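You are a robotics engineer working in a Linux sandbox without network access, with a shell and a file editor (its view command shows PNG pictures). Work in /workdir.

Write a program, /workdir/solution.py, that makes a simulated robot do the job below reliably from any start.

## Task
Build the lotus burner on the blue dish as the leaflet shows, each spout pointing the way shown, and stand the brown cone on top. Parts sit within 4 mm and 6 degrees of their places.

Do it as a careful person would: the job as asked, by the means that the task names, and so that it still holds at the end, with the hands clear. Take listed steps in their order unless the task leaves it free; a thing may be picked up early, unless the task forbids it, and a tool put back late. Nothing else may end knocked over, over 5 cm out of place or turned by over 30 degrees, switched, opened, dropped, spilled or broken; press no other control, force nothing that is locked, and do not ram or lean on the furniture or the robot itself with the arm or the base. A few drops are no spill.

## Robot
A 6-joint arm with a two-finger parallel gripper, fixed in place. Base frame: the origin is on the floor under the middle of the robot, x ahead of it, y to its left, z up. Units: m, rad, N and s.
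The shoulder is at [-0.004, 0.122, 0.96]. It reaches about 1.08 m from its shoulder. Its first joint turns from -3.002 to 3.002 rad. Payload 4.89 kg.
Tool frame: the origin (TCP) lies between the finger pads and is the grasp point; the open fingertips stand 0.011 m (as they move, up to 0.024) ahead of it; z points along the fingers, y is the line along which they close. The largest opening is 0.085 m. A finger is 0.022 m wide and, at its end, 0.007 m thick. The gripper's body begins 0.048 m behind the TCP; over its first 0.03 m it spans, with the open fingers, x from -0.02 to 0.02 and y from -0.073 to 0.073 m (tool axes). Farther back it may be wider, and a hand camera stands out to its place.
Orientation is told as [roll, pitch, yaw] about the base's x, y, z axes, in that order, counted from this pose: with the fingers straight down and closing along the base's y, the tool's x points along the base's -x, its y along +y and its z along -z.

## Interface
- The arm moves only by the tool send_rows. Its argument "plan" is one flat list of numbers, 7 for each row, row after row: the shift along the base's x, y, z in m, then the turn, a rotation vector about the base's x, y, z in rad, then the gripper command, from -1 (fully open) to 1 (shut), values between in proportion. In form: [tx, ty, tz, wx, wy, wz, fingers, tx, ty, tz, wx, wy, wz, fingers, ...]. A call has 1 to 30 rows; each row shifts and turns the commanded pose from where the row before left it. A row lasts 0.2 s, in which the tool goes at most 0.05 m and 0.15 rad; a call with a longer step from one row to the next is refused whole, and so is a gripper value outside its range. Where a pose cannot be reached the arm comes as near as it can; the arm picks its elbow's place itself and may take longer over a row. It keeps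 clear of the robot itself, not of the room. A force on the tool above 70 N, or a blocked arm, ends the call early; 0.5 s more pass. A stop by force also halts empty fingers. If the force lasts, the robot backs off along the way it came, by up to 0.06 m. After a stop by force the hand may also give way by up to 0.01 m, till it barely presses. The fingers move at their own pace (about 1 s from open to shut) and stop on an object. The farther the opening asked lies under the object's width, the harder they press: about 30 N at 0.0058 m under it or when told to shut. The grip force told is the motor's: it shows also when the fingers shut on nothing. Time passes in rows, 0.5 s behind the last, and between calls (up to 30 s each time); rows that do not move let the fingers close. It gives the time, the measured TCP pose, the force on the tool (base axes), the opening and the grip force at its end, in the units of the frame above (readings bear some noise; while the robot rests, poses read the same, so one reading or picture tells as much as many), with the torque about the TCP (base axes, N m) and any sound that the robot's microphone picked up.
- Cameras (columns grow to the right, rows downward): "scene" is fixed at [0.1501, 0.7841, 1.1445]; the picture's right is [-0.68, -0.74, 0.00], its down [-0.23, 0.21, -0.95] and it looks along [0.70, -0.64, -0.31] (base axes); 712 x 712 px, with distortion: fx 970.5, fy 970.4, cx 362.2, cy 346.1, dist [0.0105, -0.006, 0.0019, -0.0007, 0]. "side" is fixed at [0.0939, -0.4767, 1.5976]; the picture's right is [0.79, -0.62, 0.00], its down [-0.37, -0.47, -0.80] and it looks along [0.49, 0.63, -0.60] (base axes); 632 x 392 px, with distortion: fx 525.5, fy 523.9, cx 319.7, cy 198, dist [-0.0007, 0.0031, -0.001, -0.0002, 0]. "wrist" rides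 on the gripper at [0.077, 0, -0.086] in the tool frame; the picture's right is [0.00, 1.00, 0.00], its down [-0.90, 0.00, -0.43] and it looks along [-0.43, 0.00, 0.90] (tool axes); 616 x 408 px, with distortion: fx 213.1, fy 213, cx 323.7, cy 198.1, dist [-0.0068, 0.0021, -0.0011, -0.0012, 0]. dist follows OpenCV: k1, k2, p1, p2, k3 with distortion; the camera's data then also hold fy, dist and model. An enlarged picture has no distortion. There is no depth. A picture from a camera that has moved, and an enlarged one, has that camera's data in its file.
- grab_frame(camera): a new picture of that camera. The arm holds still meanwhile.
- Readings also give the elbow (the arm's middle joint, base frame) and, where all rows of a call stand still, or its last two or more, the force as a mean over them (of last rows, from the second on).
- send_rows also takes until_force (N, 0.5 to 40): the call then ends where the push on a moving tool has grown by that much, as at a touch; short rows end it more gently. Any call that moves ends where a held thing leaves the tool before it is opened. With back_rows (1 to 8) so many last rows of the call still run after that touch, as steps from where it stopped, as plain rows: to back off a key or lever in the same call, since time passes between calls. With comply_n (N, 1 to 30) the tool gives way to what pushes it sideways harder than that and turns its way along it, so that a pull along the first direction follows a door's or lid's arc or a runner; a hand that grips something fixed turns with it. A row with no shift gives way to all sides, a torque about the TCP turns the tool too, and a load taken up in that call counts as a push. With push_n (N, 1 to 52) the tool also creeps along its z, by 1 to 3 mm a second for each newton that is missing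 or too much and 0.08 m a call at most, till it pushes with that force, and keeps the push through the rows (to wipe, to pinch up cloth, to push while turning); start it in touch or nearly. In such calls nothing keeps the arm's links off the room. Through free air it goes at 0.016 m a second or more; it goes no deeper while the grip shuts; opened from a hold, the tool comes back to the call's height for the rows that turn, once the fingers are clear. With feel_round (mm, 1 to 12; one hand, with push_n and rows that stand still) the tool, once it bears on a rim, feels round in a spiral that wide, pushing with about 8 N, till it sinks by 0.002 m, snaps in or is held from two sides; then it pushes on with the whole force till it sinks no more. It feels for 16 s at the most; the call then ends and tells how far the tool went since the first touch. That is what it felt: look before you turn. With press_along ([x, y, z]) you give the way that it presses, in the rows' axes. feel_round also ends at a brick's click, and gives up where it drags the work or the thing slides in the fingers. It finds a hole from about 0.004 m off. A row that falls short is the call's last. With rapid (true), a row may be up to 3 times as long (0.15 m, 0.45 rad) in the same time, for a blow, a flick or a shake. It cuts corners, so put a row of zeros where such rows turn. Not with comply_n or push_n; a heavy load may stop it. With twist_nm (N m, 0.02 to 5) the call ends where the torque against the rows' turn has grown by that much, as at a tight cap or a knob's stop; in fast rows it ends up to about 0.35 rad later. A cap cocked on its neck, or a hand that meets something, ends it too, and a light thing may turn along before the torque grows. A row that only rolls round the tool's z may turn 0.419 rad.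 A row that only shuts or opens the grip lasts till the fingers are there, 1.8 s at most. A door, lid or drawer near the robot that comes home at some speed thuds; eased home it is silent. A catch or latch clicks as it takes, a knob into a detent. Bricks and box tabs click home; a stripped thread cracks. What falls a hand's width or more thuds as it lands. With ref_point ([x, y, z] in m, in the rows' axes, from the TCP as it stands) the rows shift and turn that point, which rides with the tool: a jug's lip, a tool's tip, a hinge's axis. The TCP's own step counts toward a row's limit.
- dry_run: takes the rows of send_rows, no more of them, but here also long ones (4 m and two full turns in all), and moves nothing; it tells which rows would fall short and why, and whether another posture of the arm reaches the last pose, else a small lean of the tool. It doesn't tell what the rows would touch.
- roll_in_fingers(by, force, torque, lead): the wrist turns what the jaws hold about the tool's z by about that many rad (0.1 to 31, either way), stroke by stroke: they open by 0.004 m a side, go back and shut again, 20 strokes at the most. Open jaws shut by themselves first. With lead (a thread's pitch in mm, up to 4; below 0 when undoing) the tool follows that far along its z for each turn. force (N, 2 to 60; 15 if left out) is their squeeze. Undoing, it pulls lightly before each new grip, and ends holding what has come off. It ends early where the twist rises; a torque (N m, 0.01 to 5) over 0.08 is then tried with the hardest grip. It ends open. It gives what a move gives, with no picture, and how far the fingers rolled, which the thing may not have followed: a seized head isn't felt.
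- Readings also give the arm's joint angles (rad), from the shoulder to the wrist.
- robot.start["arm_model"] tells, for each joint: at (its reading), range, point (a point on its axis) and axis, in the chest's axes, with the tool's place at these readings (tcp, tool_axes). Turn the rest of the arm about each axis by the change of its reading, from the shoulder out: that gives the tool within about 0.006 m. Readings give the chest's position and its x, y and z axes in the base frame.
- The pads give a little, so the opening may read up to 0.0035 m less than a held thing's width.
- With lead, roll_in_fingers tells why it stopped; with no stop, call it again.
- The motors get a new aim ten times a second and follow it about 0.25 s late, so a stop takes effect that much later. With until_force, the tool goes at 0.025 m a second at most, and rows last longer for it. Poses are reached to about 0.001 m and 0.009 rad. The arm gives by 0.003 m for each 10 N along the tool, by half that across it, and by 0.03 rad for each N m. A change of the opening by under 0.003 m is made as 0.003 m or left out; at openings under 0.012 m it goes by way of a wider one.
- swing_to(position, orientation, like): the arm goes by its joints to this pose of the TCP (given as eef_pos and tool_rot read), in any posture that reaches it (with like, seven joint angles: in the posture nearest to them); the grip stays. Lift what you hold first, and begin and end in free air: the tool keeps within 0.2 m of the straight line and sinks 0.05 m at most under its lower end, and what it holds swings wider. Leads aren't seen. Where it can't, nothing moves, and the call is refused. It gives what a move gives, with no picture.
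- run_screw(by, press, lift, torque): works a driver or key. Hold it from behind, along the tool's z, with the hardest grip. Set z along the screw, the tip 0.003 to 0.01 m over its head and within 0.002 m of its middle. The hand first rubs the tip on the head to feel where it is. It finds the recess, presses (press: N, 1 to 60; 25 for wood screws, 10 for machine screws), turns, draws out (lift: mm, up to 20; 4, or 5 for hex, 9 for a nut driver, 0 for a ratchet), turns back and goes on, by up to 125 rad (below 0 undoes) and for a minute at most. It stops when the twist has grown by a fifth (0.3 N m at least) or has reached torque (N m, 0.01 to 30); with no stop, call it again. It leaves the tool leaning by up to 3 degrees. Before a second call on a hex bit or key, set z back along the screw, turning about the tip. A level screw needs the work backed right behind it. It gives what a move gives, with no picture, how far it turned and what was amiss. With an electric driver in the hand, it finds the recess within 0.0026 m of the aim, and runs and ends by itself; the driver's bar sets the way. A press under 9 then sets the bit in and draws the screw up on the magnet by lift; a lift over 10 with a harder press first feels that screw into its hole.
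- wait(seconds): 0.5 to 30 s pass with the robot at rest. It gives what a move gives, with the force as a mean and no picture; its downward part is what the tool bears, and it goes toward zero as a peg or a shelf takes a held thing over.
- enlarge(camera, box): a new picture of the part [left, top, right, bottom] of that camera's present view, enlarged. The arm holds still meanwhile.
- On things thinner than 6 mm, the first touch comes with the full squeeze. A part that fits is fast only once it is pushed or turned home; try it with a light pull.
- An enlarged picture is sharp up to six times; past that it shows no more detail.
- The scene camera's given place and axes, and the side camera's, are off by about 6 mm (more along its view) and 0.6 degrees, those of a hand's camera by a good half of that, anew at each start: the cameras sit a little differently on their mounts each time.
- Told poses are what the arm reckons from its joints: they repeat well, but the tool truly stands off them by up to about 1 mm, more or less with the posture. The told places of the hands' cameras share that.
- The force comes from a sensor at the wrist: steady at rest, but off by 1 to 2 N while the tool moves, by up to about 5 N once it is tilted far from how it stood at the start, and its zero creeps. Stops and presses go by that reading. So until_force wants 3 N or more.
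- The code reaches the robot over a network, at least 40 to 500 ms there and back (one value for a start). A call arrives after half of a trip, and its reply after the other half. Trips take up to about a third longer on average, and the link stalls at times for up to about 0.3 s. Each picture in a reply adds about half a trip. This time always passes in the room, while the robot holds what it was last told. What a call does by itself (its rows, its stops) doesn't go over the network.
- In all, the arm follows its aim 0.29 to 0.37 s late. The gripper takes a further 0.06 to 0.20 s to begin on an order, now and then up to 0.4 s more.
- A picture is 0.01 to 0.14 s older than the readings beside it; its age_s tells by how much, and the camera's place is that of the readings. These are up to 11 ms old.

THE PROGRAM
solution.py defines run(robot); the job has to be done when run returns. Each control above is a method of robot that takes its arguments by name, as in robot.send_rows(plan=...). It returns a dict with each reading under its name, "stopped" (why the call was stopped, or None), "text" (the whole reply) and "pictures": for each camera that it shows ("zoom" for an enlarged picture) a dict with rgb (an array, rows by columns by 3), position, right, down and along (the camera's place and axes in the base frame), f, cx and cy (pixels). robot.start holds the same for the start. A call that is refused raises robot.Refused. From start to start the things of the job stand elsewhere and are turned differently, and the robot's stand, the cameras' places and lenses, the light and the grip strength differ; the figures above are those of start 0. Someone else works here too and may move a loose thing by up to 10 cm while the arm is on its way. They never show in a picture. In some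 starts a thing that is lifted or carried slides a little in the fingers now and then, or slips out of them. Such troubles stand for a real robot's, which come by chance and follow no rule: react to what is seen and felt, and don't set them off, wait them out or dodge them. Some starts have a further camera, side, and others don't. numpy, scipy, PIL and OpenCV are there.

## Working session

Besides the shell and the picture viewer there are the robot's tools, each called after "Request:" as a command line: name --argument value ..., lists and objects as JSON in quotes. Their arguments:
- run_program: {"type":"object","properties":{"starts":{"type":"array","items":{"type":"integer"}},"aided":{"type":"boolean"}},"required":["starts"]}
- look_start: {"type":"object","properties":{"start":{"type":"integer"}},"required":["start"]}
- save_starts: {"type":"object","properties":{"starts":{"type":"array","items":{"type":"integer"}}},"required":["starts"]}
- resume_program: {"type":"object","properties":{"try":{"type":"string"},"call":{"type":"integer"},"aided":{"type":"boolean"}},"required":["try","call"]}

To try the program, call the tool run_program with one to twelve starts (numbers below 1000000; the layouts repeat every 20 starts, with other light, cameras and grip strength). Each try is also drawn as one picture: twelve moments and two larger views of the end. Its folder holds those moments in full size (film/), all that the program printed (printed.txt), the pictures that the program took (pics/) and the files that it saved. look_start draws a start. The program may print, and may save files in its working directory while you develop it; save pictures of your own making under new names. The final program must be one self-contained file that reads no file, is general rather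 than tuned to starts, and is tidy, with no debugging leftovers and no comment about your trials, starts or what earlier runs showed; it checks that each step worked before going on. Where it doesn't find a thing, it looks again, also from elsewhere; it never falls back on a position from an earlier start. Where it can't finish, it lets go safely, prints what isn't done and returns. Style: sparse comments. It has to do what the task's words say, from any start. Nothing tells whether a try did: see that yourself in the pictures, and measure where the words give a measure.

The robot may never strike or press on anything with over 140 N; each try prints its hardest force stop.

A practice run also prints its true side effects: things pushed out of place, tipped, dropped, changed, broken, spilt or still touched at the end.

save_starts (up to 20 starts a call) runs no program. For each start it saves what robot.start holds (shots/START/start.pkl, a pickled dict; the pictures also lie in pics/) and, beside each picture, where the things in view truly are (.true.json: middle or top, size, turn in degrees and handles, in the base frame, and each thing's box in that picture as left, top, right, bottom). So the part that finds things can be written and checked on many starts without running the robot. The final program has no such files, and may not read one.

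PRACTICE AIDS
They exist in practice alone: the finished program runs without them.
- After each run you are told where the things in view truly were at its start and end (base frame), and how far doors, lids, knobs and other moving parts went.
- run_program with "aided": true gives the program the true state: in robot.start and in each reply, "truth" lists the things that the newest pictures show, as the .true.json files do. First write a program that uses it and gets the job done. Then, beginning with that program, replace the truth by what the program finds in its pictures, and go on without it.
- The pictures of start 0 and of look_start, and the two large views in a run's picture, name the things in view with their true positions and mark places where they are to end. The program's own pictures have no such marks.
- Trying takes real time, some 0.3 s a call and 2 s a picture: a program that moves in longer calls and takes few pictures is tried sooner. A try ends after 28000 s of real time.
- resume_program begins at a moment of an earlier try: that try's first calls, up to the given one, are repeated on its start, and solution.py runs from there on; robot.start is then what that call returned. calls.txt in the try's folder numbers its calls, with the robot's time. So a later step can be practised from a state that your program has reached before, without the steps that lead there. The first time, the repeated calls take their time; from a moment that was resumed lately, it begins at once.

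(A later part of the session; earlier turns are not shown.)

Request:
run_program --starts '[615010,615011,615012,615013,615014,615015,615016,615017,615018,615019]' --aided false

```text
start 615010: the program ran to its end; ended at 449 s after 278 calls; force stops 0; side effects: none; picture: runs/029_start615010/film.png
truly, at the start (base frame, m): short brass stem middle [0.604, 0.214, 0.763], turned 78.0 degrees; green leaf bowl middle [0.826, 0.069, 0.755], turned 11.0 degrees; medium brass stem middle [0.717, 0.479, 0.781], turned 95.0 degrees; yellow leaf bowl middle [0.697, 0.116, 0.755], turned -61.0 degrees; long brass stem middle [0.762, 0.483, 0.799], turned 95.0 degrees; pink leaf bowl middle [0.833, 0.154, 0.755], turned -120.0 degrees; brown smoke-fall cone middle [0.658, 0.272, 0.761], turned -168.0 degrees
truly, at the end (base frame, m): short brass stem middle [0.758, 0.313, 0.772], turned 77.0 degrees; green leaf bowl middle [0.753, 0.314, 0.796], turned 167.0 degrees; medium brass stem middle [0.799, 0.291, 0.79], turned 97.0 degrees; yellow leaf bowl middle [0.794, 0.293, 0.832], turned 152.0 degrees; long brass stem middle [0.8, 0.338, 0.808], turned 96.0 degrees; pink leaf bowl middle [0.8, 0.333, 0.868], turned -91.0 degrees; brown smoke-fall cone middle [0.8, 0.338, 0.892], turned -162.0 degrees; blue pond dish middle [0.768, 0.318, 0.754], turned -85.0 degrees; burner leaflet middle [0.971, 0.276, 0.873], turned -84.0 degrees
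truly, parts that move: sampler box lid flap turns from 90 (shut) to 0 (open) degrees: 0 at the start, 0 to 0 on the way, 0 at the end; sampler box left lid wing turns from 90 (shut) to 0 (open) degrees: 0 at the start, 0 to 0 on the way, 0 at the end; sampler box lid turns from 90 (shut) to 0 (open) degrees: 0 at the start, 0 to 0 on the way, 0 at the end; sampler box right lid wing turns from 90 (shut) to 0 (open) degrees: 0 at the start, 0 to 0 on the way, 0 at the end; sampler box back wall turns from 90 (shut) to 0 (open) degrees: -0 at the start, -0 to -0 on the way, -0 at the end; sampler box left back ear turns from 90 (shut) to 0 (open) degrees: 0 at the start, 0 to 0 on the way, 0 at the end; sampler box right back ear turns from 90 (shut) to 0 (open) degrees: 0 at the start, 0 to 0 on the way, 0 at the end
The burner is built.

start 615011: the program ran to its end; ended at 533 s after 319 calls; force stops 0; side effects: none; picture: runs/029_start615011/film.png
truly, at the start (base frame, m): short brass stem middle [0.582, 0.135, 0.763], turned -53.0 degrees; green leaf bowl middle [0.648, 0.037, 0.755], turned 62.0 degrees; medium brass stem middle [0.69, 0.352, 0.781], turned 90.0 degrees; yellow leaf bowl middle [0.712, -0.075, 0.755], turned -84.0 degrees; long brass stem middle [0.735, 0.352, 0.799], turned 90.0 degrees; pink leaf bowl middle [0.609, 0.313, 0.755], turned -172.0 degrees; brown smoke-fall cone middle [0.561, 0.186, 0.761], turned -150.0 degrees; sampler box lid flap middle [0.703, -0.186, 0.741], turned to 0.0 degrees (shut 90.0, open 0.0); sampler box left lid wing middle [0.602, -0.285, 0.741], turned to 0.0 degrees (shut 90.0, open 0.0); sampler box lid middle [0.703, -0.288, 0.741], turned to 0.0 degrees (shut 90.0, open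 0.0); sampler box left back ear middle [0.593, -0.395, 0.741], turned to 0.0 degrees (shut 90.0, open 0.0); blue pond dish middle [0.726, 0.187, 0.754], turned -90.0 degrees; sampler box right lid wing middle [0.804, -0.284, 0.741], turned to 0.0 degrees (shut 90.0, open 0.0); sampler box back wall middle [0.704, -0.394, 0.741], turned to -0.0 degrees (shut 90.0, open 0.0)
truly, at the end (base frame, m): short brass stem middle [0.716, 0.183, 0.772], turned -53.0 degrees; green leaf bowl middle [0.711, 0.185, 0.796], turned 162.0 degrees; medium brass stem middle [0.755, 0.157, 0.79], turned 91.0 degrees; yellow leaf bowl middle [0.751, 0.16, 0.832], turned 147.0 degrees; long brass stem middle [0.76, 0.204, 0.808], turned 91.0 degrees; pink leaf bowl middle [0.759, 0.199, 0.868], turned -95.0 degrees; brown smoke-fall cone middle [0.76, 0.204, 0.892], turned -149.0 degrees; blue pond dish middle [0.726, 0.187, 0.754], turned -90.0 degrees; burner leaflet middle [0.937, 0.181, 0.873], turned -90.0 degrees
truly, parts that move: sampler box lid flap turns from 90 (shut) to 0 (open) degrees: 0 at the start, 0 to 0 on the way, 0 at the end; sampler box left lid wing turns from 90 (shut) to 0 (open) degrees: 0 at the start, 0 to 0 on the way, 0 at the end; sampler box lid turns from 90 (shut) to 0 (open) degrees: 0 at the start, 0 to 0 on the way, 0 at the end; sampler box left back ear turns from 90 (shut) to 0 (open) degrees: 0 at the start, 0 to 0 on the way, 0 at the end; sampler box right lid wing turns from 90 (shut) to 0 (open) degrees: 0 at the start, 0 to 0 on the way, 0 at the end; sampler box back wall turns from 90 (shut) to 0 (open) degrees: -0 at the start, -0 to -0 on the way, -0 at the end; sampler box right back ear turns from 90 (shut) to 0 (open) degrees: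 0 at the start, 0 to 0 on the way, 0 at the end
the green bowl is not where it was
The burner is built.

start 615012: the program ran to its end; ended at 567 s after 315 calls; force stops 0; side effects: none; picture: runs/029_start615012/film.png
truly, at the start (base frame, m): short brass stem middle [0.739, 0.33, 0.763], turned 142.0 degrees; green leaf bowl middle [0.584, -0.02, 0.755], turned 41.0 degrees; medium brass stem middle [0.671, 0.375, 0.781], turned 90.0 degrees; yellow leaf bowl middle [0.741, 0.042, 0.755], turned -87.0 degrees; long brass stem middle [0.716, 0.375, 0.799], turned 90.0 degrees; pink leaf bowl middle [0.553, 0.293, 0.755], turned -2.0 degrees; brown smoke-fall cone middle [0.642, 0.331, 0.761], turned 93.0 degrees
truly, at the end (base frame, m): short brass stem middle [0.695, 0.206, 0.772], turned 141.0 degrees; green leaf bowl middle [0.69, 0.207, 0.796], turned 162.0 degrees; medium brass stem middle [0.734, 0.18, 0.79], turned 89.0 degrees; yellow leaf bowl middle [0.73, 0.183, 0.832], turned 146.0 degrees; long brass stem middle [0.739, 0.227, 0.808], turned 89.0 degrees; pink leaf bowl middle [0.739, 0.221, 0.868], turned -95.0 degrees; brown smoke-fall cone middle [0.74, 0.227, 0.892], turned 92.0 degrees; blue pond dish middle [0.705, 0.21, 0.754], turned -90.0 degrees; burner leaflet middle [0.907, 0.214, 0.873], turned -91.0 degrees
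truly, parts that move: sampler box lid flap turns from 90 (shut) to 0 (open) degrees: 0 at the start, 0 to 0 on the way, 0 at the end; sampler box lid turns from 90 (shut) to 0 (open) degrees: 0 at the start, 0 to 0 on the way, 0 at the end; sampler box left lid wing turns from 90 (shut) to 0 (open) degrees: 0 at the start, 0 to 0 on the way, 0 at the end; sampler box right lid wing turns from 90 (shut) to 0 (open) degrees: 0 at the start, 0 to 0 on the way, 0 at the end; sampler box back wall turns from 90 (shut) to 0 (open) degrees: -0 at the start, -0 to -0 on the way, -0 at the end; sampler box left back ear turns from 90 (shut) to 0 (open) degrees: 0 at the start, 0 to 0 on the way, 0 at the end; sampler box right back ear turns from 90 (shut) to 0 (open) degrees: 0 at the start, 0 to 0 on the way, 0 at the end
the yellow bowl is not where it was
The burner is built.

start 615013: the program ran to its end; ended at 448 s after 271 calls; force stops 0; side effects: none; picture: runs/029_start615013/film.png
truly, at the start (base frame, m): short brass stem middle [0.648, 0.12, 0.763], turned -154.0 degrees; green leaf bowl middle [0.642, -0.178, 0.755], turned 57.0 degrees; medium brass stem middle [0.727, 0.256, 0.781], turned 88.0 degrees; yellow leaf bowl middle [0.616, 0.231, 0.755], turned -128.0 degrees; long brass stem middle [0.771, 0.255, 0.799], turned 88.0 degrees; pink leaf bowl middle [0.789, -0.096, 0.755], turned -113.0 degrees; brown smoke-fall cone middle [0.612, -0.011, 0.761], turned 62.0 degrees; blue pond dish middle [0.756, 0.09, 0.754], turned -92.0 degrees
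truly, at the end (base frame, m): short brass stem middle [0.745, 0.086, 0.772], turned -157.0 degrees; green leaf bowl middle [0.74, 0.089, 0.796], turned 160.0 degrees; medium brass stem middle [0.783, 0.059, 0.79], turned 86.0 degrees; yellow leaf bowl middle [0.779, 0.062, 0.832], turned 145.0 degrees; long brass stem middle [0.79, 0.106, 0.808], turned 86.0 degrees; pink leaf bowl middle [0.789, 0.1, 0.868], turned -98.0 degrees; brown smoke-fall cone middle [0.789, 0.106, 0.892], turned 65.0 degrees; blue pond dish middle [0.756, 0.09, 0.754], turned -92.0 degrees; burner leaflet middle [0.966, 0.082, 0.873], turned -92.0 degrees
truly, parts that move: sampler box lid flap turns from 90 (shut) to 0 (open) degrees: 0 at the start, 0 to 0 on the way, 0 at the end; sampler box lid turns from 90 (shut) to 0 (open) degrees: 0 at the start, 0 to 0 on the way, 0 at the end; sampler box left lid wing turns from 90 (shut) to 0 (open) degrees: 0 at the start, 0 to 0 on the way, 0 at the end; sampler box right lid wing turns from 90 (shut) to 0 (open) degrees: 0 at the start, 0 to 0 on the way, 0 at the end; sampler box back wall turns from 90 (shut) to 0 (open) degrees: -0 at the start, -0 to -0 on the way, -0 at the end; sampler box left back ear turns from 90 (shut) to 0 (open) degrees: 0 at the start, 0 to 0 on the way, 0 at the end; sampler box right back ear turns from 90 (shut) to 0 (open) degrees: 0 at the start, 0 to 0 on the way, 0 at the end; sampler box left side turns from 90 (shut) to 0 (open) degrees: 0 at the start, 0 to 0 on the way, 0 at the end
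The burner is built.

start 615014: the program ran to its end; ended at 599 s after 338 calls; force stops 0; side effects: none; picture: runs/029_start615014/film.png
truly, at the start (base frame, m): short brass stem middle [0.493, 0.459, 0.763], turned 155.0 degrees; green leaf bowl middle [0.525, -0.005, 0.755], turned -26.0 degrees; medium brass stem middle [0.606, 0.433, 0.781], turned 95.0 degrees; yellow leaf bowl middle [0.795, 0.005, 0.755], turned -36.0 degrees; long brass stem middle [0.65, 0.437, 0.799], turned 95.0 degrees; pink leaf bowl middle [0.615, 0.118, 0.755], turned 120.0 degrees; brown smoke-fall cone middle [0.531, 0.17, 0.761], turned 166.0 degrees
truly, at the end (base frame, m): short brass stem middle [0.645, 0.267, 0.772], turned 154.0 degrees; green leaf bowl middle [0.64, 0.268, 0.796], turned 167.0 degrees; medium brass stem middle [0.686, 0.244, 0.79], turned 101.0 degrees; yellow leaf bowl middle [0.682, 0.247, 0.832], turned 152.0 degrees; long brass stem middle [0.687, 0.291, 0.808], turned 99.0 degrees; pink leaf bowl middle [0.687, 0.286, 0.868], turned -91.0 degrees; brown smoke-fall cone middle [0.688, 0.292, 0.892], turned 166.0 degrees; blue pond dish middle [0.655, 0.272, 0.754], turned -85.0 degrees; burner leaflet middle [0.852, 0.289, 0.873], turned -85.0 degrees
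truly, parts that move: sampler box lid flap turns from 90 (shut) to 0 (open) degrees: 0 at the start, 0 to 0 on the way, 0 at the end; sampler box left lid wing turns from 90 (shut) to 0 (open) degrees: 0 at the start, 0 to 0 on the way, 0 at the end; sampler box lid turns from 90 (shut) to 0 (open) degrees: 0 at the start, 0 to 0 on the way, 0 at the end; sampler box right lid wing turns from 90 (shut) to 0 (open) degrees: 0 at the start, 0 to 0 on the way, 0 at the end; sampler box back wall turns from 90 (shut) to 0 (open) degrees: -0 at the start, -0 to -0 on the way, -0 at the end; sampler box left back ear turns from 90 (shut) to 0 (open) degrees: 0 at the start, 0 to 0 on the way, 0 at the end; sampler box right back ear turns from 90 (shut) to 0 (open) degrees: 0 at the start, 0 to 0 on the way, 0 at the end; sampler box left side turns from 90 (shut) to 0 (open) degrees: 0 at the start, 0 to 0 on the way, 0 at the end
the green bowl needs another grip
the yellow bowl is not where it was
The burner is built.

start 615015: the program ran to its end; ended at 511 s after 295 calls; force stops 0; side effects: none; picture: runs/029_start615015/film.png
truly, at the start (base frame, m): short brass stem middle [0.6, 0.082, 0.763], turned -170.0 degrees; green leaf bowl middle [0.501, 0.218, 0.755], turned -21.0 degrees; medium brass stem middle [0.617, 0.372, 0.781], turned 91.0 degrees; yellow leaf bowl middle [0.543, 0.008, 0.755], turned -58.0 degrees; long brass stem middle [0.662, 0.373, 0.799], turned 91.0 degrees; pink leaf bowl middle [0.634, -0.032, 0.755], turned -47.0 degrees; brown smoke-fall cone middle [0.64, 0.324, 0.761], turned 132.0 degrees; blue pond dish middle [0.656, 0.208, 0.754], turned -89.0 degrees; burner leaflet middle [0.864, 0.213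, 0.873], turned -89.0 degrees
truly, at the end (base frame, m): short brass stem middle [0.646, 0.203, 0.772], turned -169.0 degrees; green leaf bowl middle [0.641, 0.205, 0.796], turned 164.0 degrees; medium brass stem middle [0.686, 0.178, 0.79], turned 94.0 degrees; yellow leaf bowl middle [0.681, 0.181, 0.832], turned 148.0 degrees; long brass stem middle [0.69, 0.225, 0.808], turned 93.0 degrees; pink leaf bowl middle [0.689, 0.22, 0.868], turned -95.0 degrees; brown smoke-fall cone middle [0.69, 0.225, 0.892], turned 133.0 degrees; blue pond dish middle [0.656, 0.208, 0.754], turned -89.0 degrees; burner leaflet middle [0.864, 0.213, 0.873], turned -89.0 degrees
truly, parts that move: sampler box lid flap turns from 90 (shut) to 0 (open) degrees: 0 at the start, 0 to 0 on the way, 0 at the end; sampler box lid turns from 90 (shut) to 0 (open) degrees: 0 at the start, 0 to 0 on the way, 0 at the end; sampler box left lid wing turns from 90 (shut) to 0 (open) degrees: 0 at the start, 0 to 0 on the way, 0 at the end; sampler box right lid wing turns from 90 (shut) to 0 (open) degrees: 0 at the start, 0 to 0 on the way, 0 at the end; sampler box back wall turns from 90 (shut) to 0 (open) degrees: -0 at the start, -0 to -0 on the way, -0 at the end; sampler box left back ear turns from 90 (shut) to 0 (open) degrees: 0 at the start, 0 to 0 on the way, 0 at the end; sampler box right back ear turns from 90 (shut) to 0 (open) degrees: 0 at the start, 0 to 0 on the way, 0 at the end
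The burner is built.

start 615016: the program ran to its end; ended at 406 s after 283 calls; force stops 0; side effects: none; picture: runs/029_start615016/film.png
truly, at the start (base frame, m): short brass stem middle [0.506, 0.404, 0.763], turned 95.0 degrees; green leaf bowl middle [0.652, -0.011, 0.755], turned 106.0 degrees; medium brass stem middle [0.64, 0.407, 0.781], turned 93.0 degrees; yellow leaf bowl middle [0.615, 0.096, 0.755], turned -96.0 degrees; long brass stem middle [0.685, 0.41, 0.799], turned 93.0 degrees; pink leaf bowl middle [0.745, 0.1, 0.755], turned -109.0 degrees; brown smoke-fall cone middle [0.531, 0.353, 0.761], turned 17.0 degrees; blue pond dish middle [0.685, 0.245, 0.754], turned -87.0 degrees; burner leaflet middle [0.894, 0.232, 0.873], turned -86.0 degrees
truly, at the end (base frame, m): short brass stem middle [0.675, 0.24, 0.772], turned 93.0 degrees; green leaf bowl middle [0.669, 0.241, 0.796], turned 165.0 degrees; medium brass stem middle [0.715, 0.217, 0.79], turned 92.0 degrees; yellow leaf bowl middle [0.711, 0.219, 0.832], turned 150.0 degrees; long brass stem middle [0.718, 0.264, 0.808], turned 92.0 degrees; pink leaf bowl middle [0.717, 0.258, 0.868], turned -92.0 degrees; brown smoke-fall cone middle [0.717, 0.264, 0.892], turned 15.0 degrees; blue pond dish middle [0.685, 0.245, 0.754], turned -87.0 degrees; burner leaflet middle [0.894, 0.232, 0.873], turned -86.0 degrees
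truly, parts that move: sampler box lid flap turns from 90 (shut) to 0 (open) degrees: 0 at the start, 0 to 0 on the way, 0 at the end; sampler box left lid wing turns from 90 (shut) to 0 (open) degrees: 0 at the start, 0 to 0 on the way, 0 at the end; sampler box lid turns from 90 (shut) to 0 (open) degrees: 0 at the start, 0 to 0 on the way, 0 at the end; sampler box right lid wing turns from 90 (shut) to 0 (open) degrees: 0 at the start, 0 to 0 on the way, 0 at the end; sampler box back wall turns from 90 (shut) to 0 (open) degrees: -0 at the start, -0 to -0 on the way, -0 at the end; sampler box left back ear turns from 90 (shut) to 0 (open) degrees: 0 at the start, 0 to 0 on the way, 0 at the end; sampler box right back ear turns from 90 (shut) to 0 (open) degrees: 0 at the start, 0 to 0 on the way, 0 at the end
The burner is built.

start 615017: the program ran to its end; ended at 485 s after 291 calls; force stops 0; side effects: none; picture: runs/029_start615017/film.png
truly, at the start (base frame, m): short brass stem middle [0.567, 0.167, 0.763], turned 171.0 degrees; green leaf bowl middle [0.637, 0.048, 0.755], turned 5.0 degrees; medium brass stem middle [0.691, 0.356, 0.781], turned 88.0 degrees; yellow leaf bowl middle [0.611, -0.053, 0.755], turned 23.0 degrees; long brass stem middle [0.736, 0.355, 0.799], turned 88.0 degrees; pink leaf bowl middle [0.737, -0.03, 0.755], turned -12.0 degrees; brown smoke-fall cone middle [0.752, 0.308, 0.761], turned -28.0 degrees; blue pond dish middle [0.72, 0.19, 0.754], turned -92.0 degrees
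truly, at the end (base frame, m): short brass stem middle [0.71, 0.186, 0.772], turned 169.0 degrees; green leaf bowl middle [0.705, 0.188, 0.796], turned 160.0 degrees; medium brass stem middle [0.748, 0.159, 0.79], turned 85.0 degrees; yellow leaf bowl middle [0.743, 0.162, 0.832], turned 144.0 degrees; long brass stem middle [0.754, 0.206, 0.808], turned 86.0 degrees; pink leaf bowl middle [0.753, 0.2, 0.868], turned -98.0 degrees; brown smoke-fall cone middle [0.754, 0.207, 0.892], turned -31.0 degrees; blue pond dish middle [0.72, 0.19, 0.754], turned -92.0 degrees; burner leaflet middle [0.922, 0.116, 0.873], turned -93.0 degrees
truly, parts that move: sampler box lid flap turns from 90 (shut) to 0 (open) degrees: 0 at the start, 0 to 0 on the way, 0 at the end; sampler box lid turns from 90 (shut) to 0 (open) degrees: 0 at the start, 0 to 0 on the way, 0 at the end; sampler box left lid wing turns from 90 (shut) to 0 (open) degrees: 0 at the start, 0 to 0 on the way, 0 at the end; sampler box right lid wing turns from 90 (shut) to 0 (open) degrees: 0 at the start, 0 to 0 on the way, 0 at the end; sampler box back wall turns from 90 (shut) to 0 (open) degrees: -0 at the start, -0 to -0 on the way, -0 at the end; sampler box right back ear turns from 90 (shut) to 0 (open) degrees: 0 at the start, 0 to 0 on the way, 0 at the end; sampler box left back ear turns from 90 (shut) to 0 (open) degrees: 0 at the start, 0 to 0 on the way, 0 at the end
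The burner is built.

start 615018: the program ran to its end; ended at 459 s after 282 calls; force stops 0; side effects: none; picture: runs/029_start615018/film.png
truly, at the start (base frame, m): short brass stem middle [0.732, 0.295, 0.763], turned 1.0 degrees; green leaf bowl middle [0.708, -0.096, 0.755], turned 167.0 degrees; medium brass stem middle [0.749, 0.349, 0.781], turned 90.0 degrees; yellow leaf bowl middle [0.714, 0.021, 0.755], turned 93.0 degrees; long brass stem middle [0.794, 0.35, 0.799], turned 90.0 degrees; pink leaf bowl middle [0.649, 0.12, 0.755], turned 157.0 degrees; brown smoke-fall cone middle [0.655, 0.231, 0.761], turned 119.0 degrees; sampler box left lid wing middle [0.661, -0.287, 0.741], turned to 0.0 degrees (shut 90.0, open 0.0); sampler box left back ear middle [0.652, -0.397, 0.741], turned to 0.0 degrees (shut 90.0, open 0.0); sampler box lid flap middle [0.762, -0.188, 0.741], turned to 0.0 degrees (shut 90.0, open 0.0); sampler box lid middle [0.762, -0.29, 0.741], turned to 0.0 degrees (shut 90.0, open 0.0); sampler box back wall middle [0.763, -0.396, 0.741], turned to -0.0 degrees (shut 90.0, open 0.0); sampler box right lid wing middle [0.863, -0.286, 0.741], turned to 0.0 degrees (shut 90.0, open 0.0); sampler box left side middle [0.652, -0.508, 0.741], turned to 0.0 degrees (shut 90.0, open 0.0)
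truly, at the end (base frame, m): short brass stem middle [0.775, 0.181, 0.772], turned 1.0 degrees; green leaf bowl middle [0.77, 0.182, 0.796], turned 162.0 degrees; medium brass stem middle [0.814, 0.155, 0.79], turned 91.0 degrees; yellow leaf bowl middle [0.809, 0.158, 0.832], turned 147.0 degrees; long brass stem middle [0.818, 0.202, 0.808], turned 91.0 degrees; pink leaf bowl middle [0.818, 0.197, 0.868], turned -96.0 degrees; brown smoke-fall cone middle [0.818, 0.202, 0.892], turned 119.0 degrees; blue pond dish middle [0.785, 0.185, 0.754], turned -90.0 degrees; burner leaflet middle [0.995, 0.186, 0.873], turned -90.0 degrees
truly, parts that move: sampler box left lid wing turns from 90 (shut) to 0 (open) degrees: 0 at the start, 0 to 0 on the way, 0 at the end; sampler box left back ear turns from 90 (shut) to 0 (open) degrees: 0 at the start, 0 to 0 on the way, 0 at the end; sampler box lid flap turns from 90 (shut) to 0 (open) degrees: 0 at the start, 0 to 0 on the way, 0 at the end; sampler box lid turns from 90 (shut) to 0 (open) degrees: 0 at the start, 0 to 0 on the way, 0 at the end; sampler box back wall turns from 90 (shut) to 0 (open) degrees: -0 at the start, -0 to -0 on the way, -0 at the end; sampler box right lid wing turns from 90 (shut) to 0 (open) degrees: 0 at the start, 0 to 0 on the way, 0 at the end; sampler box left side turns from 90 (shut) to 0 (open) degrees: 0 at the start, 0 to 0 on the way, 0 at the end; sampler box right back ear turns from 90 (shut) to 0 (open) degrees: 0 at the start, 0 to 0 on the way, 0 at the end
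The burner is built.

start 615019: the program ran to its end; ended at 432 s after 281 calls; force stops 0; side effects: none; picture: runs/029_start615019/film.png
truly, at the start (base frame, m): short brass stem middle [0.659, 0.378, 0.763], turned 115.0 degrees; green leaf bowl middle [0.897, -0.028, 0.755], turned -105.0 degrees; medium brass stem middle [0.762, 0.437, 0.781], turned 89.0 degrees; yellow leaf bowl middle [0.615, 0.316, 0.755], turned -105.0 degrees; long brass stem middle [0.807, 0.436, 0.799], turned 89.0 degrees; pink leaf bowl middle [0.702, 0.081, 0.755], turned 45.0 degrees; brown smoke-fall cone middle [0.789, 0.393, 0.761], turned 56.0 degrees
truly, at the end (base frame, m): short brass stem middle [0.786, 0.267, 0.772], turned 114.0 degrees; green leaf bowl middle [0.781, 0.269, 0.796], turned 162.0 degrees; medium brass stem middle [0.824, 0.241, 0.79], turned 89.0 degrees; yellow leaf bowl middle [0.819, 0.244, 0.832], turned 146.0 degrees; long brass stem middle [0.83, 0.288, 0.808], turned 89.0 degrees; pink leaf bowl middle [0.829, 0.282, 0.868], turned -97.0 degrees; brown smoke-fall cone middle [0.83, 0.288, 0.892], turned 55.0 degrees; blue pond dish middle [0.795, 0.271, 0.754], turned -91.0 degrees; burner leaflet middle [1.008, 0.262, 0.873], turned -90.0 degrees
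truly, parts that move: sampler box lid flap turns from 90 (shut) to 0 (open) degrees: 0 at the start, 0 to 0 on the way, 0 at the end; sampler box lid turns from 90 (shut) to 0 (open) degrees: 0 at the start, 0 to 0 on the way, 0 at the end; sampler box left lid wing turns from 90 (shut) to 0 (open) degrees: 0 at the start, 0 to 0 on the way, 0 at the end; sampler box right lid wing turns from 90 (shut) to 0 (open) degrees: 0 at the start, 0 to 0 on the way, 0 at the end; sampler box back wall turns from 90 (shut) to 0 (open) degrees: -0 at the start, -0 to -0 on the way, -0 at the end; sampler box left back ear turns from 90 (shut) to 0 (open) degrees: 0 at the start, 0 to 0 on the way, 0 at the end; sampler box right back ear turns from 90 (shut) to 0 (open) degrees: 0 at the start, 0 to 0 on the way, 0 at the end
The burner is built.
```

Request:
run_program --starts '[902740,902741,902742,902743,902744,902745,902746,902747,902748,902749]' --aided false

```text
start 902740: the program ran to its end; ended at 502 s after 288 calls; force stops 0; side effects: none; picture: runs/030_start902740/film.png
truly, at the start (base frame, m): short brass stem middle [0.741, 0.377, 0.763], turned -13.0 degrees; green leaf bowl middle [0.603, 0.093, 0.755], turned 48.0 degrees; medium brass stem middle [0.688, 0.421, 0.781], turned 91.0 degrees; yellow leaf bowl middle [0.776, 0.047, 0.755], turned 23.0 degrees; long brass stem middle [0.733, 0.422, 0.799], turned 91.0 degrees; pink leaf bowl middle [0.581, 0.299, 0.755], turned 59.0 degrees; brown smoke-fall cone middle [0.808, 0.447, 0.761], turned 93.0 degrees
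truly, at the end (base frame, m): short brass stem middle [0.716, 0.252, 0.772], turned -12.0 degrees; green leaf bowl middle [0.711, 0.254, 0.796], turned 164.0 degrees; medium brass stem middle [0.755, 0.227, 0.79], turned 93.0 degrees; yellow leaf bowl middle [0.75, 0.23, 0.832], turned 148.0 degrees; long brass stem middle [0.759, 0.274, 0.808], turned 92.0 degrees; pink leaf bowl middle [0.759, 0.269, 0.868], turned -94.0 degrees; brown smoke-fall cone middle [0.76, 0.275, 0.892], turned 94.0 degrees; blue pond dish middle [0.726, 0.256, 0.754], turned -89.0 degrees; burner leaflet middle [0.936, 0.26, 0.873], turned -89.0 degrees
truly, parts that move: sampler box lid flap turns from 90 (shut) to 0 (open) degrees: 0 at the start, 0 to 0 on the way, 0 at the end; sampler box lid turns from 90 (shut) to 0 (open) degrees: 0 at the start, 0 to 0 on the way, 0 at the end; sampler box left lid wing turns from 90 (shut) to 0 (open) degrees: 0 at the start, 0 to 0 on the way, 0 at the end; sampler box right lid wing turns from 90 (shut) to 0 (open) degrees: 0 at the start, 0 to 0 on the way, 0 at the end; sampler box back wall turns from 90 (shut) to 0 (open) degrees: -0 at the start, -0 to -0 on the way, -0 at the end; sampler box right back ear turns from 90 (shut) to 0 (open) degrees: 0 at the start, 0 to 0 on the way, 0 at the end; sampler box left back ear turns from 90 (shut) to 0 (open) degrees: 0 at the start, 0 to 0 on the way, 0 at the end
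The burner is built.

start 902741: the program ran to its end; ended at 543 s after 322 calls; force stops 0; side effects: none; picture: runs/030_start902741/film.png
truly, at the start (base frame, m): short brass stem middle [0.556, 0.368, 0.763], turned -69.0 degrees; green leaf bowl middle [0.551, 0.267, 0.755], turned 62.0 degrees; medium brass stem middle [0.644, 0.463, 0.781], turned 95.0 degrees; yellow leaf bowl middle [0.572, 0.05, 0.755], turned -30.0 degrees; long brass stem middle [0.688, 0.466, 0.799], turned 95.0 degrees; pink leaf bowl middle [0.735, 0.13, 0.755], turned 89.0 degrees; brown smoke-fall cone middle [0.629, 0.42, 0.761], turned -28.0 degrees; sampler box lid flap middle [0.696, -0.073, 0.741], turned to 0.0 degrees (shut 90.0, open 0.0); sampler box left lid wing middle [0.603, -0.179, 0.741], turned to 0.0 degrees (shut 90.0, open 0.0); sampler box lid middle [0.704, -0.174, 0.741], turned to 0.0 degrees (shut 90.0, open 0.0); sampler box right lid wing middle [0.805, -0.163, 0.741], turned to 0.0 degrees (shut 90.0, open 0.0); blue pond dish middle [0.692, 0.301, 0.754], turned -85.0 degrees; sampler box back wall middle [0.713, -0.279, 0.741], turned to -0.0 degrees (shut 90.0, open 0.0); sampler box left back ear middle [0.602, -0.289, 0.741], turned to 0.0 degrees (shut 90.0, open 0.0); burner leaflet middle [0.906, 0.28, 0.873], turned -84.0 degrees; sampler box right back ear middle [0.823, -0.271, 0.741], turned to 0.0 degrees (shut 90.0, open 0.0)
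truly, at the end (base frame, m): short brass stem middle [0.682, 0.296, 0.772], turned -69.0 degrees; green leaf bowl middle [0.677, 0.298, 0.796], turned 167.0 degrees; medium brass stem middle [0.723, 0.273, 0.79], turned 94.0 degrees; yellow leaf bowl middle [0.718, 0.276, 0.832], turned 151.0 degrees; long brass stem middle [0.724, 0.321, 0.808], turned 102.0 degrees; pink leaf bowl middle [0.724, 0.315, 0.868], turned -91.0 degrees; brown smoke-fall cone middle [0.724, 0.32, 0.892], turned -28.0 degrees; blue pond dish middle [0.692, 0.301, 0.754], turned -85.0 degrees; burner leaflet middle [0.906, 0.28, 0.873], turned -84.0 degrees
truly, parts that move: sampler box lid flap turns from 90 (shut) to 0 (open) degrees: 0 at the start, 0 to 0 on the way, 0 at the end; sampler box left lid wing turns from 90 (shut) to 0 (open) degrees: 0 at the start, 0 to 0 on the way, 0 at the end; sampler box lid turns from 90 (shut) to 0 (open) degrees: 0 at the start, 0 to 0 on the way, 0 at the end; sampler box right lid wing turns from 90 (shut) to 0 (open) degrees: 0 at the start, 0 to 0 on the way, 0 at the end; sampler box back wall turns from 90 (shut) to 0 (open) degrees: -0 at the start, -0 to -0 on the way, -0 at the end; sampler box left back ear turns from 90 (shut) to 0 (open) degrees: 0 at the start, 0 to 0 on the way, 0 at the end; sampler box right back ear turns from 90 (shut) to 0 (open) degrees: 0 at the start, 0 to 0 on the way, 0 at the end
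the green bowl is not where it was
The burner is built.

start 902742: the program ran to its end; ended at 402 s after 285 calls; force stops 0; side effects: none; picture: runs/030_start902742/film.png
truly, at the start (base frame, m): short brass stem middle [0.785, 0.338, 0.763], turned -92.0 degrees; green leaf bowl middle [0.655, 0.176, 0.755], turned -115.0 degrees; medium brass stem middle [0.759, 0.394, 0.781], turned 90.0 degrees; yellow leaf bowl middle [0.73, 0.07, 0.755], turned 70.0 degrees; long brass stem middle [0.804, 0.394, 0.799], turned 90.0 degrees; pink leaf bowl middle [0.655, 0.301, 0.755], turned -142.0 degrees; brown smoke-fall cone middle [0.747, 0.346, 0.761], turned 32.0 degrees; sampler box lid flap middle [0.772, -0.144, 0.741], turned to 0.0 degrees (shut 90.0, open 0.0); sampler box left lid wing middle [0.671, -0.243, 0.741], turned to 0.0 degrees (shut 90.0, open 0.0); sampler box lid middle [0.772, -0.245, 0.741], turned to 0.0 degrees (shut 90.0, open 0.0); sampler box left back ear middle [0.662, -0.353, 0.741], turned to 0.0 degrees (shut 90.0, open 0.0); sampler box right lid wing middle [0.873, -0.242, 0.741], turned to 0.0 degrees (shut 90.0, open 0.0)
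truly, at the end (base frame, m): short brass stem middle [0.785, 0.225, 0.772], turned -93.0 degrees; green leaf bowl middle [0.78, 0.227, 0.796], turned 163.0 degrees; medium brass stem middle [0.825, 0.199, 0.79], turned 91.0 degrees; yellow leaf bowl middle [0.82, 0.202, 0.832], turned 147.0 degrees; long brass stem middle [0.829, 0.247, 0.808], turned 91.0 degrees; pink leaf bowl middle [0.829, 0.241, 0.868], turned -96.0 degrees; brown smoke-fall cone middle [0.829, 0.247, 0.892], turned 32.0 degrees; blue pond dish middle [0.795, 0.229, 0.754], turned -90.0 degrees; burner leaflet middle [1.006, 0.23, 0.873], turned -90.0 degrees
truly, parts that move: sampler box lid flap turns from 90 (shut) to 0 (open) degrees: 0 at the start, 0 to 0 on the way, 0 at the end; sampler box left lid wing turns from 90 (shut) to 0 (open) degrees: 0 at the start, 0 to 0 on the way, 0 at the end; sampler box lid turns from 90 (shut) to 0 (open) degrees: 0 at the start, 0 to 0 on the way, 0 at the end; sampler box left back ear turns from 90 (shut) to 0 (open) degrees: 0 at the start, 0 to 0 on the way, 0 at the end; sampler box right lid wing turns from 90 (shut) to 0 (open) degrees: 0 at the start, 0 to 0 on the way, 0 at the end; sampler box back wall turns from 90 (shut) to 0 (open) degrees: -0 at the start, -0 to -0 on the way, -0 at the end; sampler box right back ear turns from 90 (shut) to 0 (open) degrees: 0 at the start, 0 to 0 on the way, 0 at the end
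The burner is built.

start 902743: the program ran to its end; ended at 569 s after 315 calls; force stops 0; side effects: none; picture: runs/030_start902743/film.png
truly, at the start (base frame, m): short brass stem middle [0.711, 0.283, 0.763], turned 96.0 degrees; green leaf bowl middle [0.569, 0.011, 0.755], turned -38.0 degrees; medium brass stem middle [0.658, 0.336, 0.781], turned 93.0 degrees; yellow leaf bowl middle [0.653, -0.078, 0.755], turned -175.0 degrees; long brass stem middle [0.703, 0.338, 0.799], turned 93.0 degrees; pink leaf bowl middle [0.758, -0.087, 0.755], turned 180.0 degrees; brown smoke-fall cone middle [0.555, 0.242, 0.761], turned 61.0 degrees
truly, at the end (base frame, m): short brass stem middle [0.691, 0.168, 0.772], turned 93.0 degrees; green leaf bowl middle [0.686, 0.169, 0.796], turned 165.0 degrees; medium brass stem middle [0.731, 0.144, 0.79], turned 88.0 degrees; yellow leaf bowl middle [0.727, 0.147, 0.832], turned 149.0 degrees; long brass stem middle [0.734, 0.191, 0.808], turned 80.0 degrees; pink leaf bowl middle [0.734, 0.186, 0.868], turned -93.0 degrees; brown smoke-fall cone middle [0.734, 0.192, 0.892], turned 53.0 degrees; blue pond dish middle [0.701, 0.173, 0.754], turned -87.0 degrees; burner leaflet middle [0.902, 0.188, 0.873], turned -88.0 degrees
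truly, parts that move: sampler box lid flap turns from 90 (shut) to 0 (open) degrees: 0 at the start, 0 to 0 on the way, 0 at the end; sampler box lid turns from 90 (shut) to 0 (open) degrees: 0 at the start, 0 to 0 on the way, 0 at the end; sampler box left lid wing turns from 90 (shut) to 0 (open) degrees: 0 at the start, 0 to 0 on the way, 0 at the end; sampler box right lid wing turns from 90 (shut) to 0 (open) degrees: 0 at the start, 0 to 0 on the way, 0 at the end; sampler box back wall turns from 90 (shut) to 0 (open) degrees: -0 at the start, -0 to -0 on the way, -0 at the end; sampler box left back ear turns from 90 (shut) to 0 (open) degrees: 0 at the start, 0 to 0 on the way, 0 at the end; sampler box right back ear turns from 90 (shut) to 0 (open) degrees: 0 at the start, 0 to 0 on the way, 0 at the end; sampler box right side turns from 90 (shut) to 0 (open) degrees: 0 at the start, 0 to 0 on the way, 0 at the end
the pink bowl is not where it was
The burner is built.

start 902744: the program ran to its end; ended at 423 s after 289 calls; force stops 0; side effects: none; picture: runs/030_start902744/film.png
truly, at the start (base frame, m): short brass stem middle [0.481, 0.236, 0.763], turned -135.0 degrees; green leaf bowl middle [0.632, 0.038, 0.755], turned -89.0 degrees; medium brass stem middle [0.617, 0.392, 0.781], turned 92.0 degrees; yellow leaf bowl middle [0.767, -0.052, 0.755], turned -119.0 degrees; long brass stem middle [0.662, 0.394, 0.799], turned 92.0 degrees; pink leaf bowl middle [0.546, 0.076, 0.755], turned 62.0 degrees; brown smoke-fall cone middle [0.622, 0.427, 0.761], turned 25.0 degrees
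truly, at the end (base frame, m): short brass stem middle [0.65, 0.224, 0.772], turned -133.0 degrees; green leaf bowl middle [0.645, 0.226, 0.796], turned 165.0 degrees; medium brass stem middle [0.69, 0.2, 0.79], turned 96.0 degrees; yellow leaf bowl middle [0.685, 0.202, 0.832], turned 149.0 degrees; long brass stem middle [0.693, 0.247, 0.808], turned 95.0 degrees; pink leaf bowl middle [0.692, 0.242, 0.868], turned -94.0 degrees; brown smoke-fall cone middle [0.692, 0.247, 0.892], turned 28.0 degrees; blue pond dish middle [0.66, 0.229, 0.754], turned -88.0 degrees; burner leaflet middle [0.87, 0.238, 0.873], turned -88.0 degrees
truly, parts that move: sampler box lid flap turns from 90 (shut) to 0 (open) degrees: 0 at the start, 0 to 0 on the way, 0 at the end; sampler box lid turns from 90 (shut) to 0 (open) degrees: 0 at the start, 0 to 0 on the way, 0 at the end; sampler box left lid wing turns from 90 (shut) to 0 (open) degrees: 0 at the start, 0 to 0 on the way, 0 at the end; sampler box right lid wing turns from 90 (shut) to 0 (open) degrees: 0 at the start, 0 to 0 on the way, 0 at the end; sampler box back wall turns from 90 (shut) to 0 (open) degrees: -0 at the start, -0 to -0 on the way, -0 at the end; sampler box left back ear turns from 90 (shut) to 0 (open) degrees: 0 at the start, 0 to 0 on the way, 0 at the end; sampler box right back ear turns from 90 (shut) to 0 (open) degrees: 0 at the start, 0 to 0 on the way, 0 at the end
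The burner is built.

start 902745: the program ran to its end; ended at 467 s after 279 calls; force stops 0; side effects: none; picture: runs/030_start902745/film.png
truly, at the start (base frame, m): short brass stem middle [0.847, 0.255, 0.763], turned 7.0 degrees; green leaf bowl middle [0.671, 0.005, 0.755], turned 113.0 degrees; medium brass stem middle [0.789, 0.307, 0.781], turned 88.0 degrees; yellow leaf bowl middle [0.775, 0.002, 0.755], turned -77.0 degrees; long brass stem middle [0.834, 0.305, 0.799], turned 88.0 degrees; pink leaf bowl middle [0.792, -0.138, 0.755], turned 159.0 degrees; brown smoke-fall cone middle [0.697, 0.099, 0.761], turned -57.0 degrees
truly, at the end (base frame, m): short brass stem middle [0.808, 0.137, 0.772], turned 5.0 degrees; green leaf bowl middle [0.803, 0.139, 0.796], turned 161.0 degrees; medium brass stem middle [0.846, 0.11, 0.79], turned 86.0 degrees; yellow leaf bowl middle [0.842, 0.113, 0.832], turned 145.0 degrees; long brass stem middle [0.853, 0.157, 0.808], turned 86.0 degrees; pink leaf bowl middle [0.852, 0.151, 0.868], turned -98.0 degrees; brown smoke-fall cone middle [0.853, 0.156, 0.892], turned -59.0 degrees; blue pond dish middle [0.818, 0.141, 0.754], turned -92.0 degrees; burner leaflet middle [1.029, 0.134, 0.873], turned -92.0 degrees
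truly, parts that move: sampler box lid flap turns from 90 (shut) to 0 (open) degrees: 0 at the start, 0 to 0 on the way, 0 at the end; sampler box lid turns from 90 (shut) to 0 (open) degrees: 0 at the start, 0 to 0 on the way, 0 at the end; sampler box left lid wing turns from 90 (shut) to 0 (open) degrees: 0 at the start, 0 to 0 on the way, 0 at the end; sampler box right lid wing turns from 90 (shut) to 0 (open) degrees: 0 at the start, 0 to 0 on the way, 0 at the end; sampler box back wall turns from 90 (shut) to 0 (open) degrees: -0 at the start, -0 to -0 on the way, -0 at the end; sampler box left back ear turns from 90 (shut) to 0 (open) degrees: 0 at the start, 0 to 0 on the way, 0 at the end; sampler box right back ear turns from 90 (shut) to 0 (open) degrees: 0 at the start, 0 to 0 on the way, 0 at the end
The burner is built.

start 902746: the program ran to its end; ended at 399 s after 281 calls; force stops 0; side effects: none; picture: runs/030_start902746/film.png
truly, at the start (base frame, m): short brass stem middle [0.88, 0.15, 0.763], turned 64.0 degrees; green leaf bowl middle [0.825, -0.252, 0.755], turned 168.0 degrees; medium brass stem middle [0.766, 0.178, 0.781], turned 84.0 degrees; yellow leaf bowl middle [0.72, -0.151, 0.755], turned 163.0 degrees; long brass stem middle [0.811, 0.174, 0.799], turned 84.0 degrees; pink leaf bowl middle [0.608, -0.173, 0.755], turned 108.0 degrees; brown smoke-fall cone middle [0.788, 0.124, 0.761], turned 92.0 degrees; blue pond dish middle [0.784, 0.01, 0.754], turned -96.0 degrees
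truly, at the end (base frame, m): short brass stem middle [0.774, 0.008, 0.772], turned 64.0 degrees; green leaf bowl middle [0.77, 0.01, 0.796], turned 157.0 degrees; medium brass stem middle [0.81, -0.022, 0.79], turned 84.0 degrees; yellow leaf bowl middle [0.806, -0.019, 0.832], turned 141.0 degrees; long brass stem middle [0.82, 0.024, 0.808], turned 84.0 degrees; pink leaf bowl middle [0.819, 0.019, 0.868], turned -102.0 degrees; brown smoke-fall cone middle [0.82, 0.024, 0.892], turned 91.0 degrees; blue pond dish middle [0.784, 0.01, 0.754], turned -96.0 degrees; burner leaflet middle [0.994, -0.011, 0.873], turned -96.0 degrees
truly, parts that move: sampler box lid flap turns from 90 (shut) to 0 (open) degrees: 0 at the start, 0 to 0 on the way, 0 at the end; sampler box lid turns from 90 (shut) to 0 (open) degrees: 0 at the start, 0 to 0 on the way, 0 at the end; sampler box left lid wing turns from 90 (shut) to 0 (open) degrees: 0 at the start, 0 to 0 on the way, 0 at the end; sampler box right lid wing turns from 90 (shut) to 0 (open) degrees: 0 at the start, 0 to 0 on the way, 0 at the end; sampler box back wall turns from 90 (shut) to 0 (open) degrees: -0 at the start, -0 to -0 on the way, -0 at the end; sampler box left back ear turns from 90 (shut) to 0 (open) degrees: 0 at the start, 0 to 0 on the way, 0 at the end; sampler box right back ear turns from 90 (shut) to 0 (open) degrees: 0 at the start, 0 to 0 on the way, 0 at the end
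The burner is built.

start 902747: the program ran to its end; ended at 518 s after 281 calls; force stops 0; side effects: none; picture: runs/030_start902747/film.png
truly, at the start (base frame, m): short brass stem middle [0.609, 0.326, 0.763], turned 40.0 degrees; green leaf bowl middle [0.712, 0.098, 0.755], turned 110.0 degrees; medium brass stem middle [0.745, 0.445, 0.781], turned 95.0 degrees; yellow leaf bowl middle [0.813, 0.092, 0.755], turned -155.0 degrees; long brass stem middle [0.79, 0.449, 0.799], turned 95.0 degrees; pink leaf bowl middle [0.647, 0.222, 0.755], turned -58.0 degrees; brown smoke-fall cone middle [0.612, 0.462, 0.761], turned -15.0 degrees
truly, at the end (base frame, m): short brass stem middle [0.786, 0.279, 0.772], turned 41.0 degrees; green leaf bowl middle [0.78, 0.28, 0.796], turned 168.0 degrees; medium brass stem middle [0.827, 0.257, 0.79], turned 96.0 degrees; yellow leaf bowl middle [0.822, 0.26, 0.832], turned 151.0 degrees; long brass stem middle [0.828, 0.304, 0.808], turned 96.0 degrees; pink leaf bowl middle [0.827, 0.299, 0.868], turned -91.0 degrees; brown smoke-fall cone middle [0.828, 0.304, 0.892], turned -13.0 degrees; blue pond dish middle [0.795, 0.284, 0.754], turned -85.0 degrees; burner leaflet middle [1.005, 0.303, 0.873], turned -85.0 degrees
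truly, parts that move: sampler box lid flap turns from 90 (shut) to 0 (open) degrees: 0 at the start, 0 to 0 on the way, 0 at the end; sampler box left lid wing turns from 90 (shut) to 0 (open) degrees: 0 at the start, 0 to 0 on the way, 0 at the end; sampler box lid turns from 90 (shut) to 0 (open) degrees: 0 at the start, 0 to 0 on the way, 0 at the end; sampler box right lid wing turns from 90 (shut) to 0 (open) degrees: 0 at the start, 0 to 0 on the way, 0 at the end; sampler box back wall turns from 90 (shut) to 0 (open) degrees: -0 at the start, -0 to -0 on the way, -0 at the end; sampler box left back ear turns from 90 (shut) to 0 (open) degrees: 0 at the start, 0 to 0 on the way, 0 at the end; sampler box right back ear turns from 90 (shut) to 0 (open) degrees: 0 at the start, 0 to 0 on the way, 0 at the end
The burner is built.

start 902748: the program ran to its end; ended at 451 s after 294 calls; force stops 0; side effects: none; picture: runs/030_start902748/film.png
truly, at the start (base frame, m): short brass stem middle [0.834, 0.343, 0.763], turned 81.0 degrees; green leaf bowl middle [0.647, 0.01, 0.755], turned -80.0 degrees; medium brass stem middle [0.757, 0.332, 0.781], turned 85.0 degrees; yellow leaf bowl middle [0.628, -0.079, 0.755], turned 163.0 degrees; long brass stem middle [0.802, 0.328, 0.799], turned 85.0 degrees; pink leaf bowl middle [0.755, 0.017, 0.755], turned 11.0 degrees; brown smoke-fall cone middle [0.842, 0.279, 0.761], turned -171.0 degrees
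truly, at the end (base frame, m): short brass stem middle [0.768, 0.161, 0.772], turned 86.0 degrees; green leaf bowl middle [0.763, 0.163, 0.796], turned 157.0 degrees; medium brass stem middle [0.804, 0.132, 0.79], turned 93.0 degrees; yellow leaf bowl middle [0.8, 0.135, 0.832], turned 142.0 degrees; long brass stem middle [0.813, 0.178, 0.808], turned 85.0 degrees; pink leaf bowl middle [0.812, 0.172, 0.868], turned -101.0 degrees; brown smoke-fall cone middle [0.814, 0.177, 0.892], turned -170.0 degrees; blue pond dish middle [0.778, 0.164, 0.754], turned -95.0 degrees; burner leaflet middle [0.985, 0.106, 0.873], turned -96.0 degrees
truly, parts that move: sampler box lid flap turns from 90 (shut) to 0 (open) degrees: 0 at the start, 0 to 0 on the way, 0 at the end; sampler box lid turns from 90 (shut) to 0 (open) degrees: 0 at the start, 0 to 0 on the way, 0 at the end; sampler box left lid wing turns from 90 (shut) to 0 (open) degrees: 0 at the start, 0 to 0 on the way, 0 at the end; sampler box right lid wing turns from 90 (shut) to 0 (open) degrees: 0 at the start, 0 to 0 on the way, 0 at the end; sampler box back wall turns from 90 (shut) to 0 (open) degrees: -0 at the start, -0 to -0 on the way, -0 at the end; sampler box left back ear turns from 90 (shut) to 0 (open) degrees: 0 at the start, 0 to 0 on the way, 0 at the end; sampler box right back ear turns from 90 (shut) to 0 (open) degrees: 0 at the start, 0 to 0 on the way, 0 at the end
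The burner is built.

start 902749: the program ran to its end; ended at 438 s after 287 calls; force stops 0; side effects: none; picture: runs/030_start902749/film.png
truly, at the start (base frame, m): short brass stem middle [0.656, 0.39, 0.763], turned -163.0 degrees; green leaf bowl middle [0.67, 0.184, 0.755], turned 99.0 degrees; medium brass stem middle [0.781, 0.42, 0.781], turned 90.0 degrees; yellow leaf bowl middle [0.698, 0.09, 0.755], turned -172.0 degrees; long brass stem middle [0.826, 0.42, 0.799], turned 90.0 degrees; pink leaf bowl middle [0.792, 0.085, 0.755], turned -169.0 degrees; brown smoke-fall cone middle [0.661, 0.428, 0.761], turned 2.0 degrees; sampler box left lid wing middle [0.69, -0.216, 0.741], turned to 0.0 degrees (shut 90.0, open 0.0); sampler box lid flap middle [0.791, -0.118, 0.741], turned to 0.0 degrees (shut 90.0, open 0.0); sampler box lid middle [0.792, -0.219, 0.741], turned to 0.0 degrees (shut 90.0, open 0.0); sampler box left back ear middle [0.681, -0.326, 0.741], turned to 0.0 degrees (shut 90.0, open 0.0)
truly, at the end (base frame, m): short brass stem middle [0.806, 0.251, 0.772], turned -161.0 degrees; green leaf bowl middle [0.801, 0.253, 0.796], turned 162.0 degrees; medium brass stem middle [0.845, 0.225, 0.79], turned 93.0 degrees; yellow leaf bowl middle [0.841, 0.228, 0.832], turned 146.0 degrees; long brass stem middle [0.85, 0.272, 0.808], turned 91.0 degrees; pink leaf bowl middle [0.849, 0.267, 0.868], turned -96.0 degrees; brown smoke-fall cone middle [0.85, 0.272, 0.892], turned 1.0 degrees; blue pond dish middle [0.816, 0.255, 0.754], turned -90.0 degrees; burner leaflet middle [1.032, 0.225, 0.873], turned -91.0 degrees
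truly, parts that move: sampler box left lid wing turns from 90 (shut) to 0 (open) degrees: 0 at the start, 0 to 0 on the way, 0 at the end; sampler box lid flap turns from 90 (shut) to 0 (open) degrees: 0 at the start, 0 to 0 on the way, 0 at the end; sampler box lid turns from 90 (shut) to 0 (open) degrees: 0 at the start, 0 to 0 on the way, 0 at the end; sampler box left back ear turns from 90 (shut) to 0 (open) degrees: 0 at the start, 0 to 0 on the way, 0 at the end; sampler box right lid wing turns from 90 (shut) to 0 (open) degrees: 0 at the start, 0 to 0 on the way, 0 at the end; sampler box back wall turns from 90 (shut) to 0 (open) degrees: -0 at the start, -0 to -0 on the way, -0 at the end; sampler box right back ear turns from 90 (shut) to 0 (open) degrees: 0 at the start, 0 to 0 on the way, 0 at the end
The burner is built.
```

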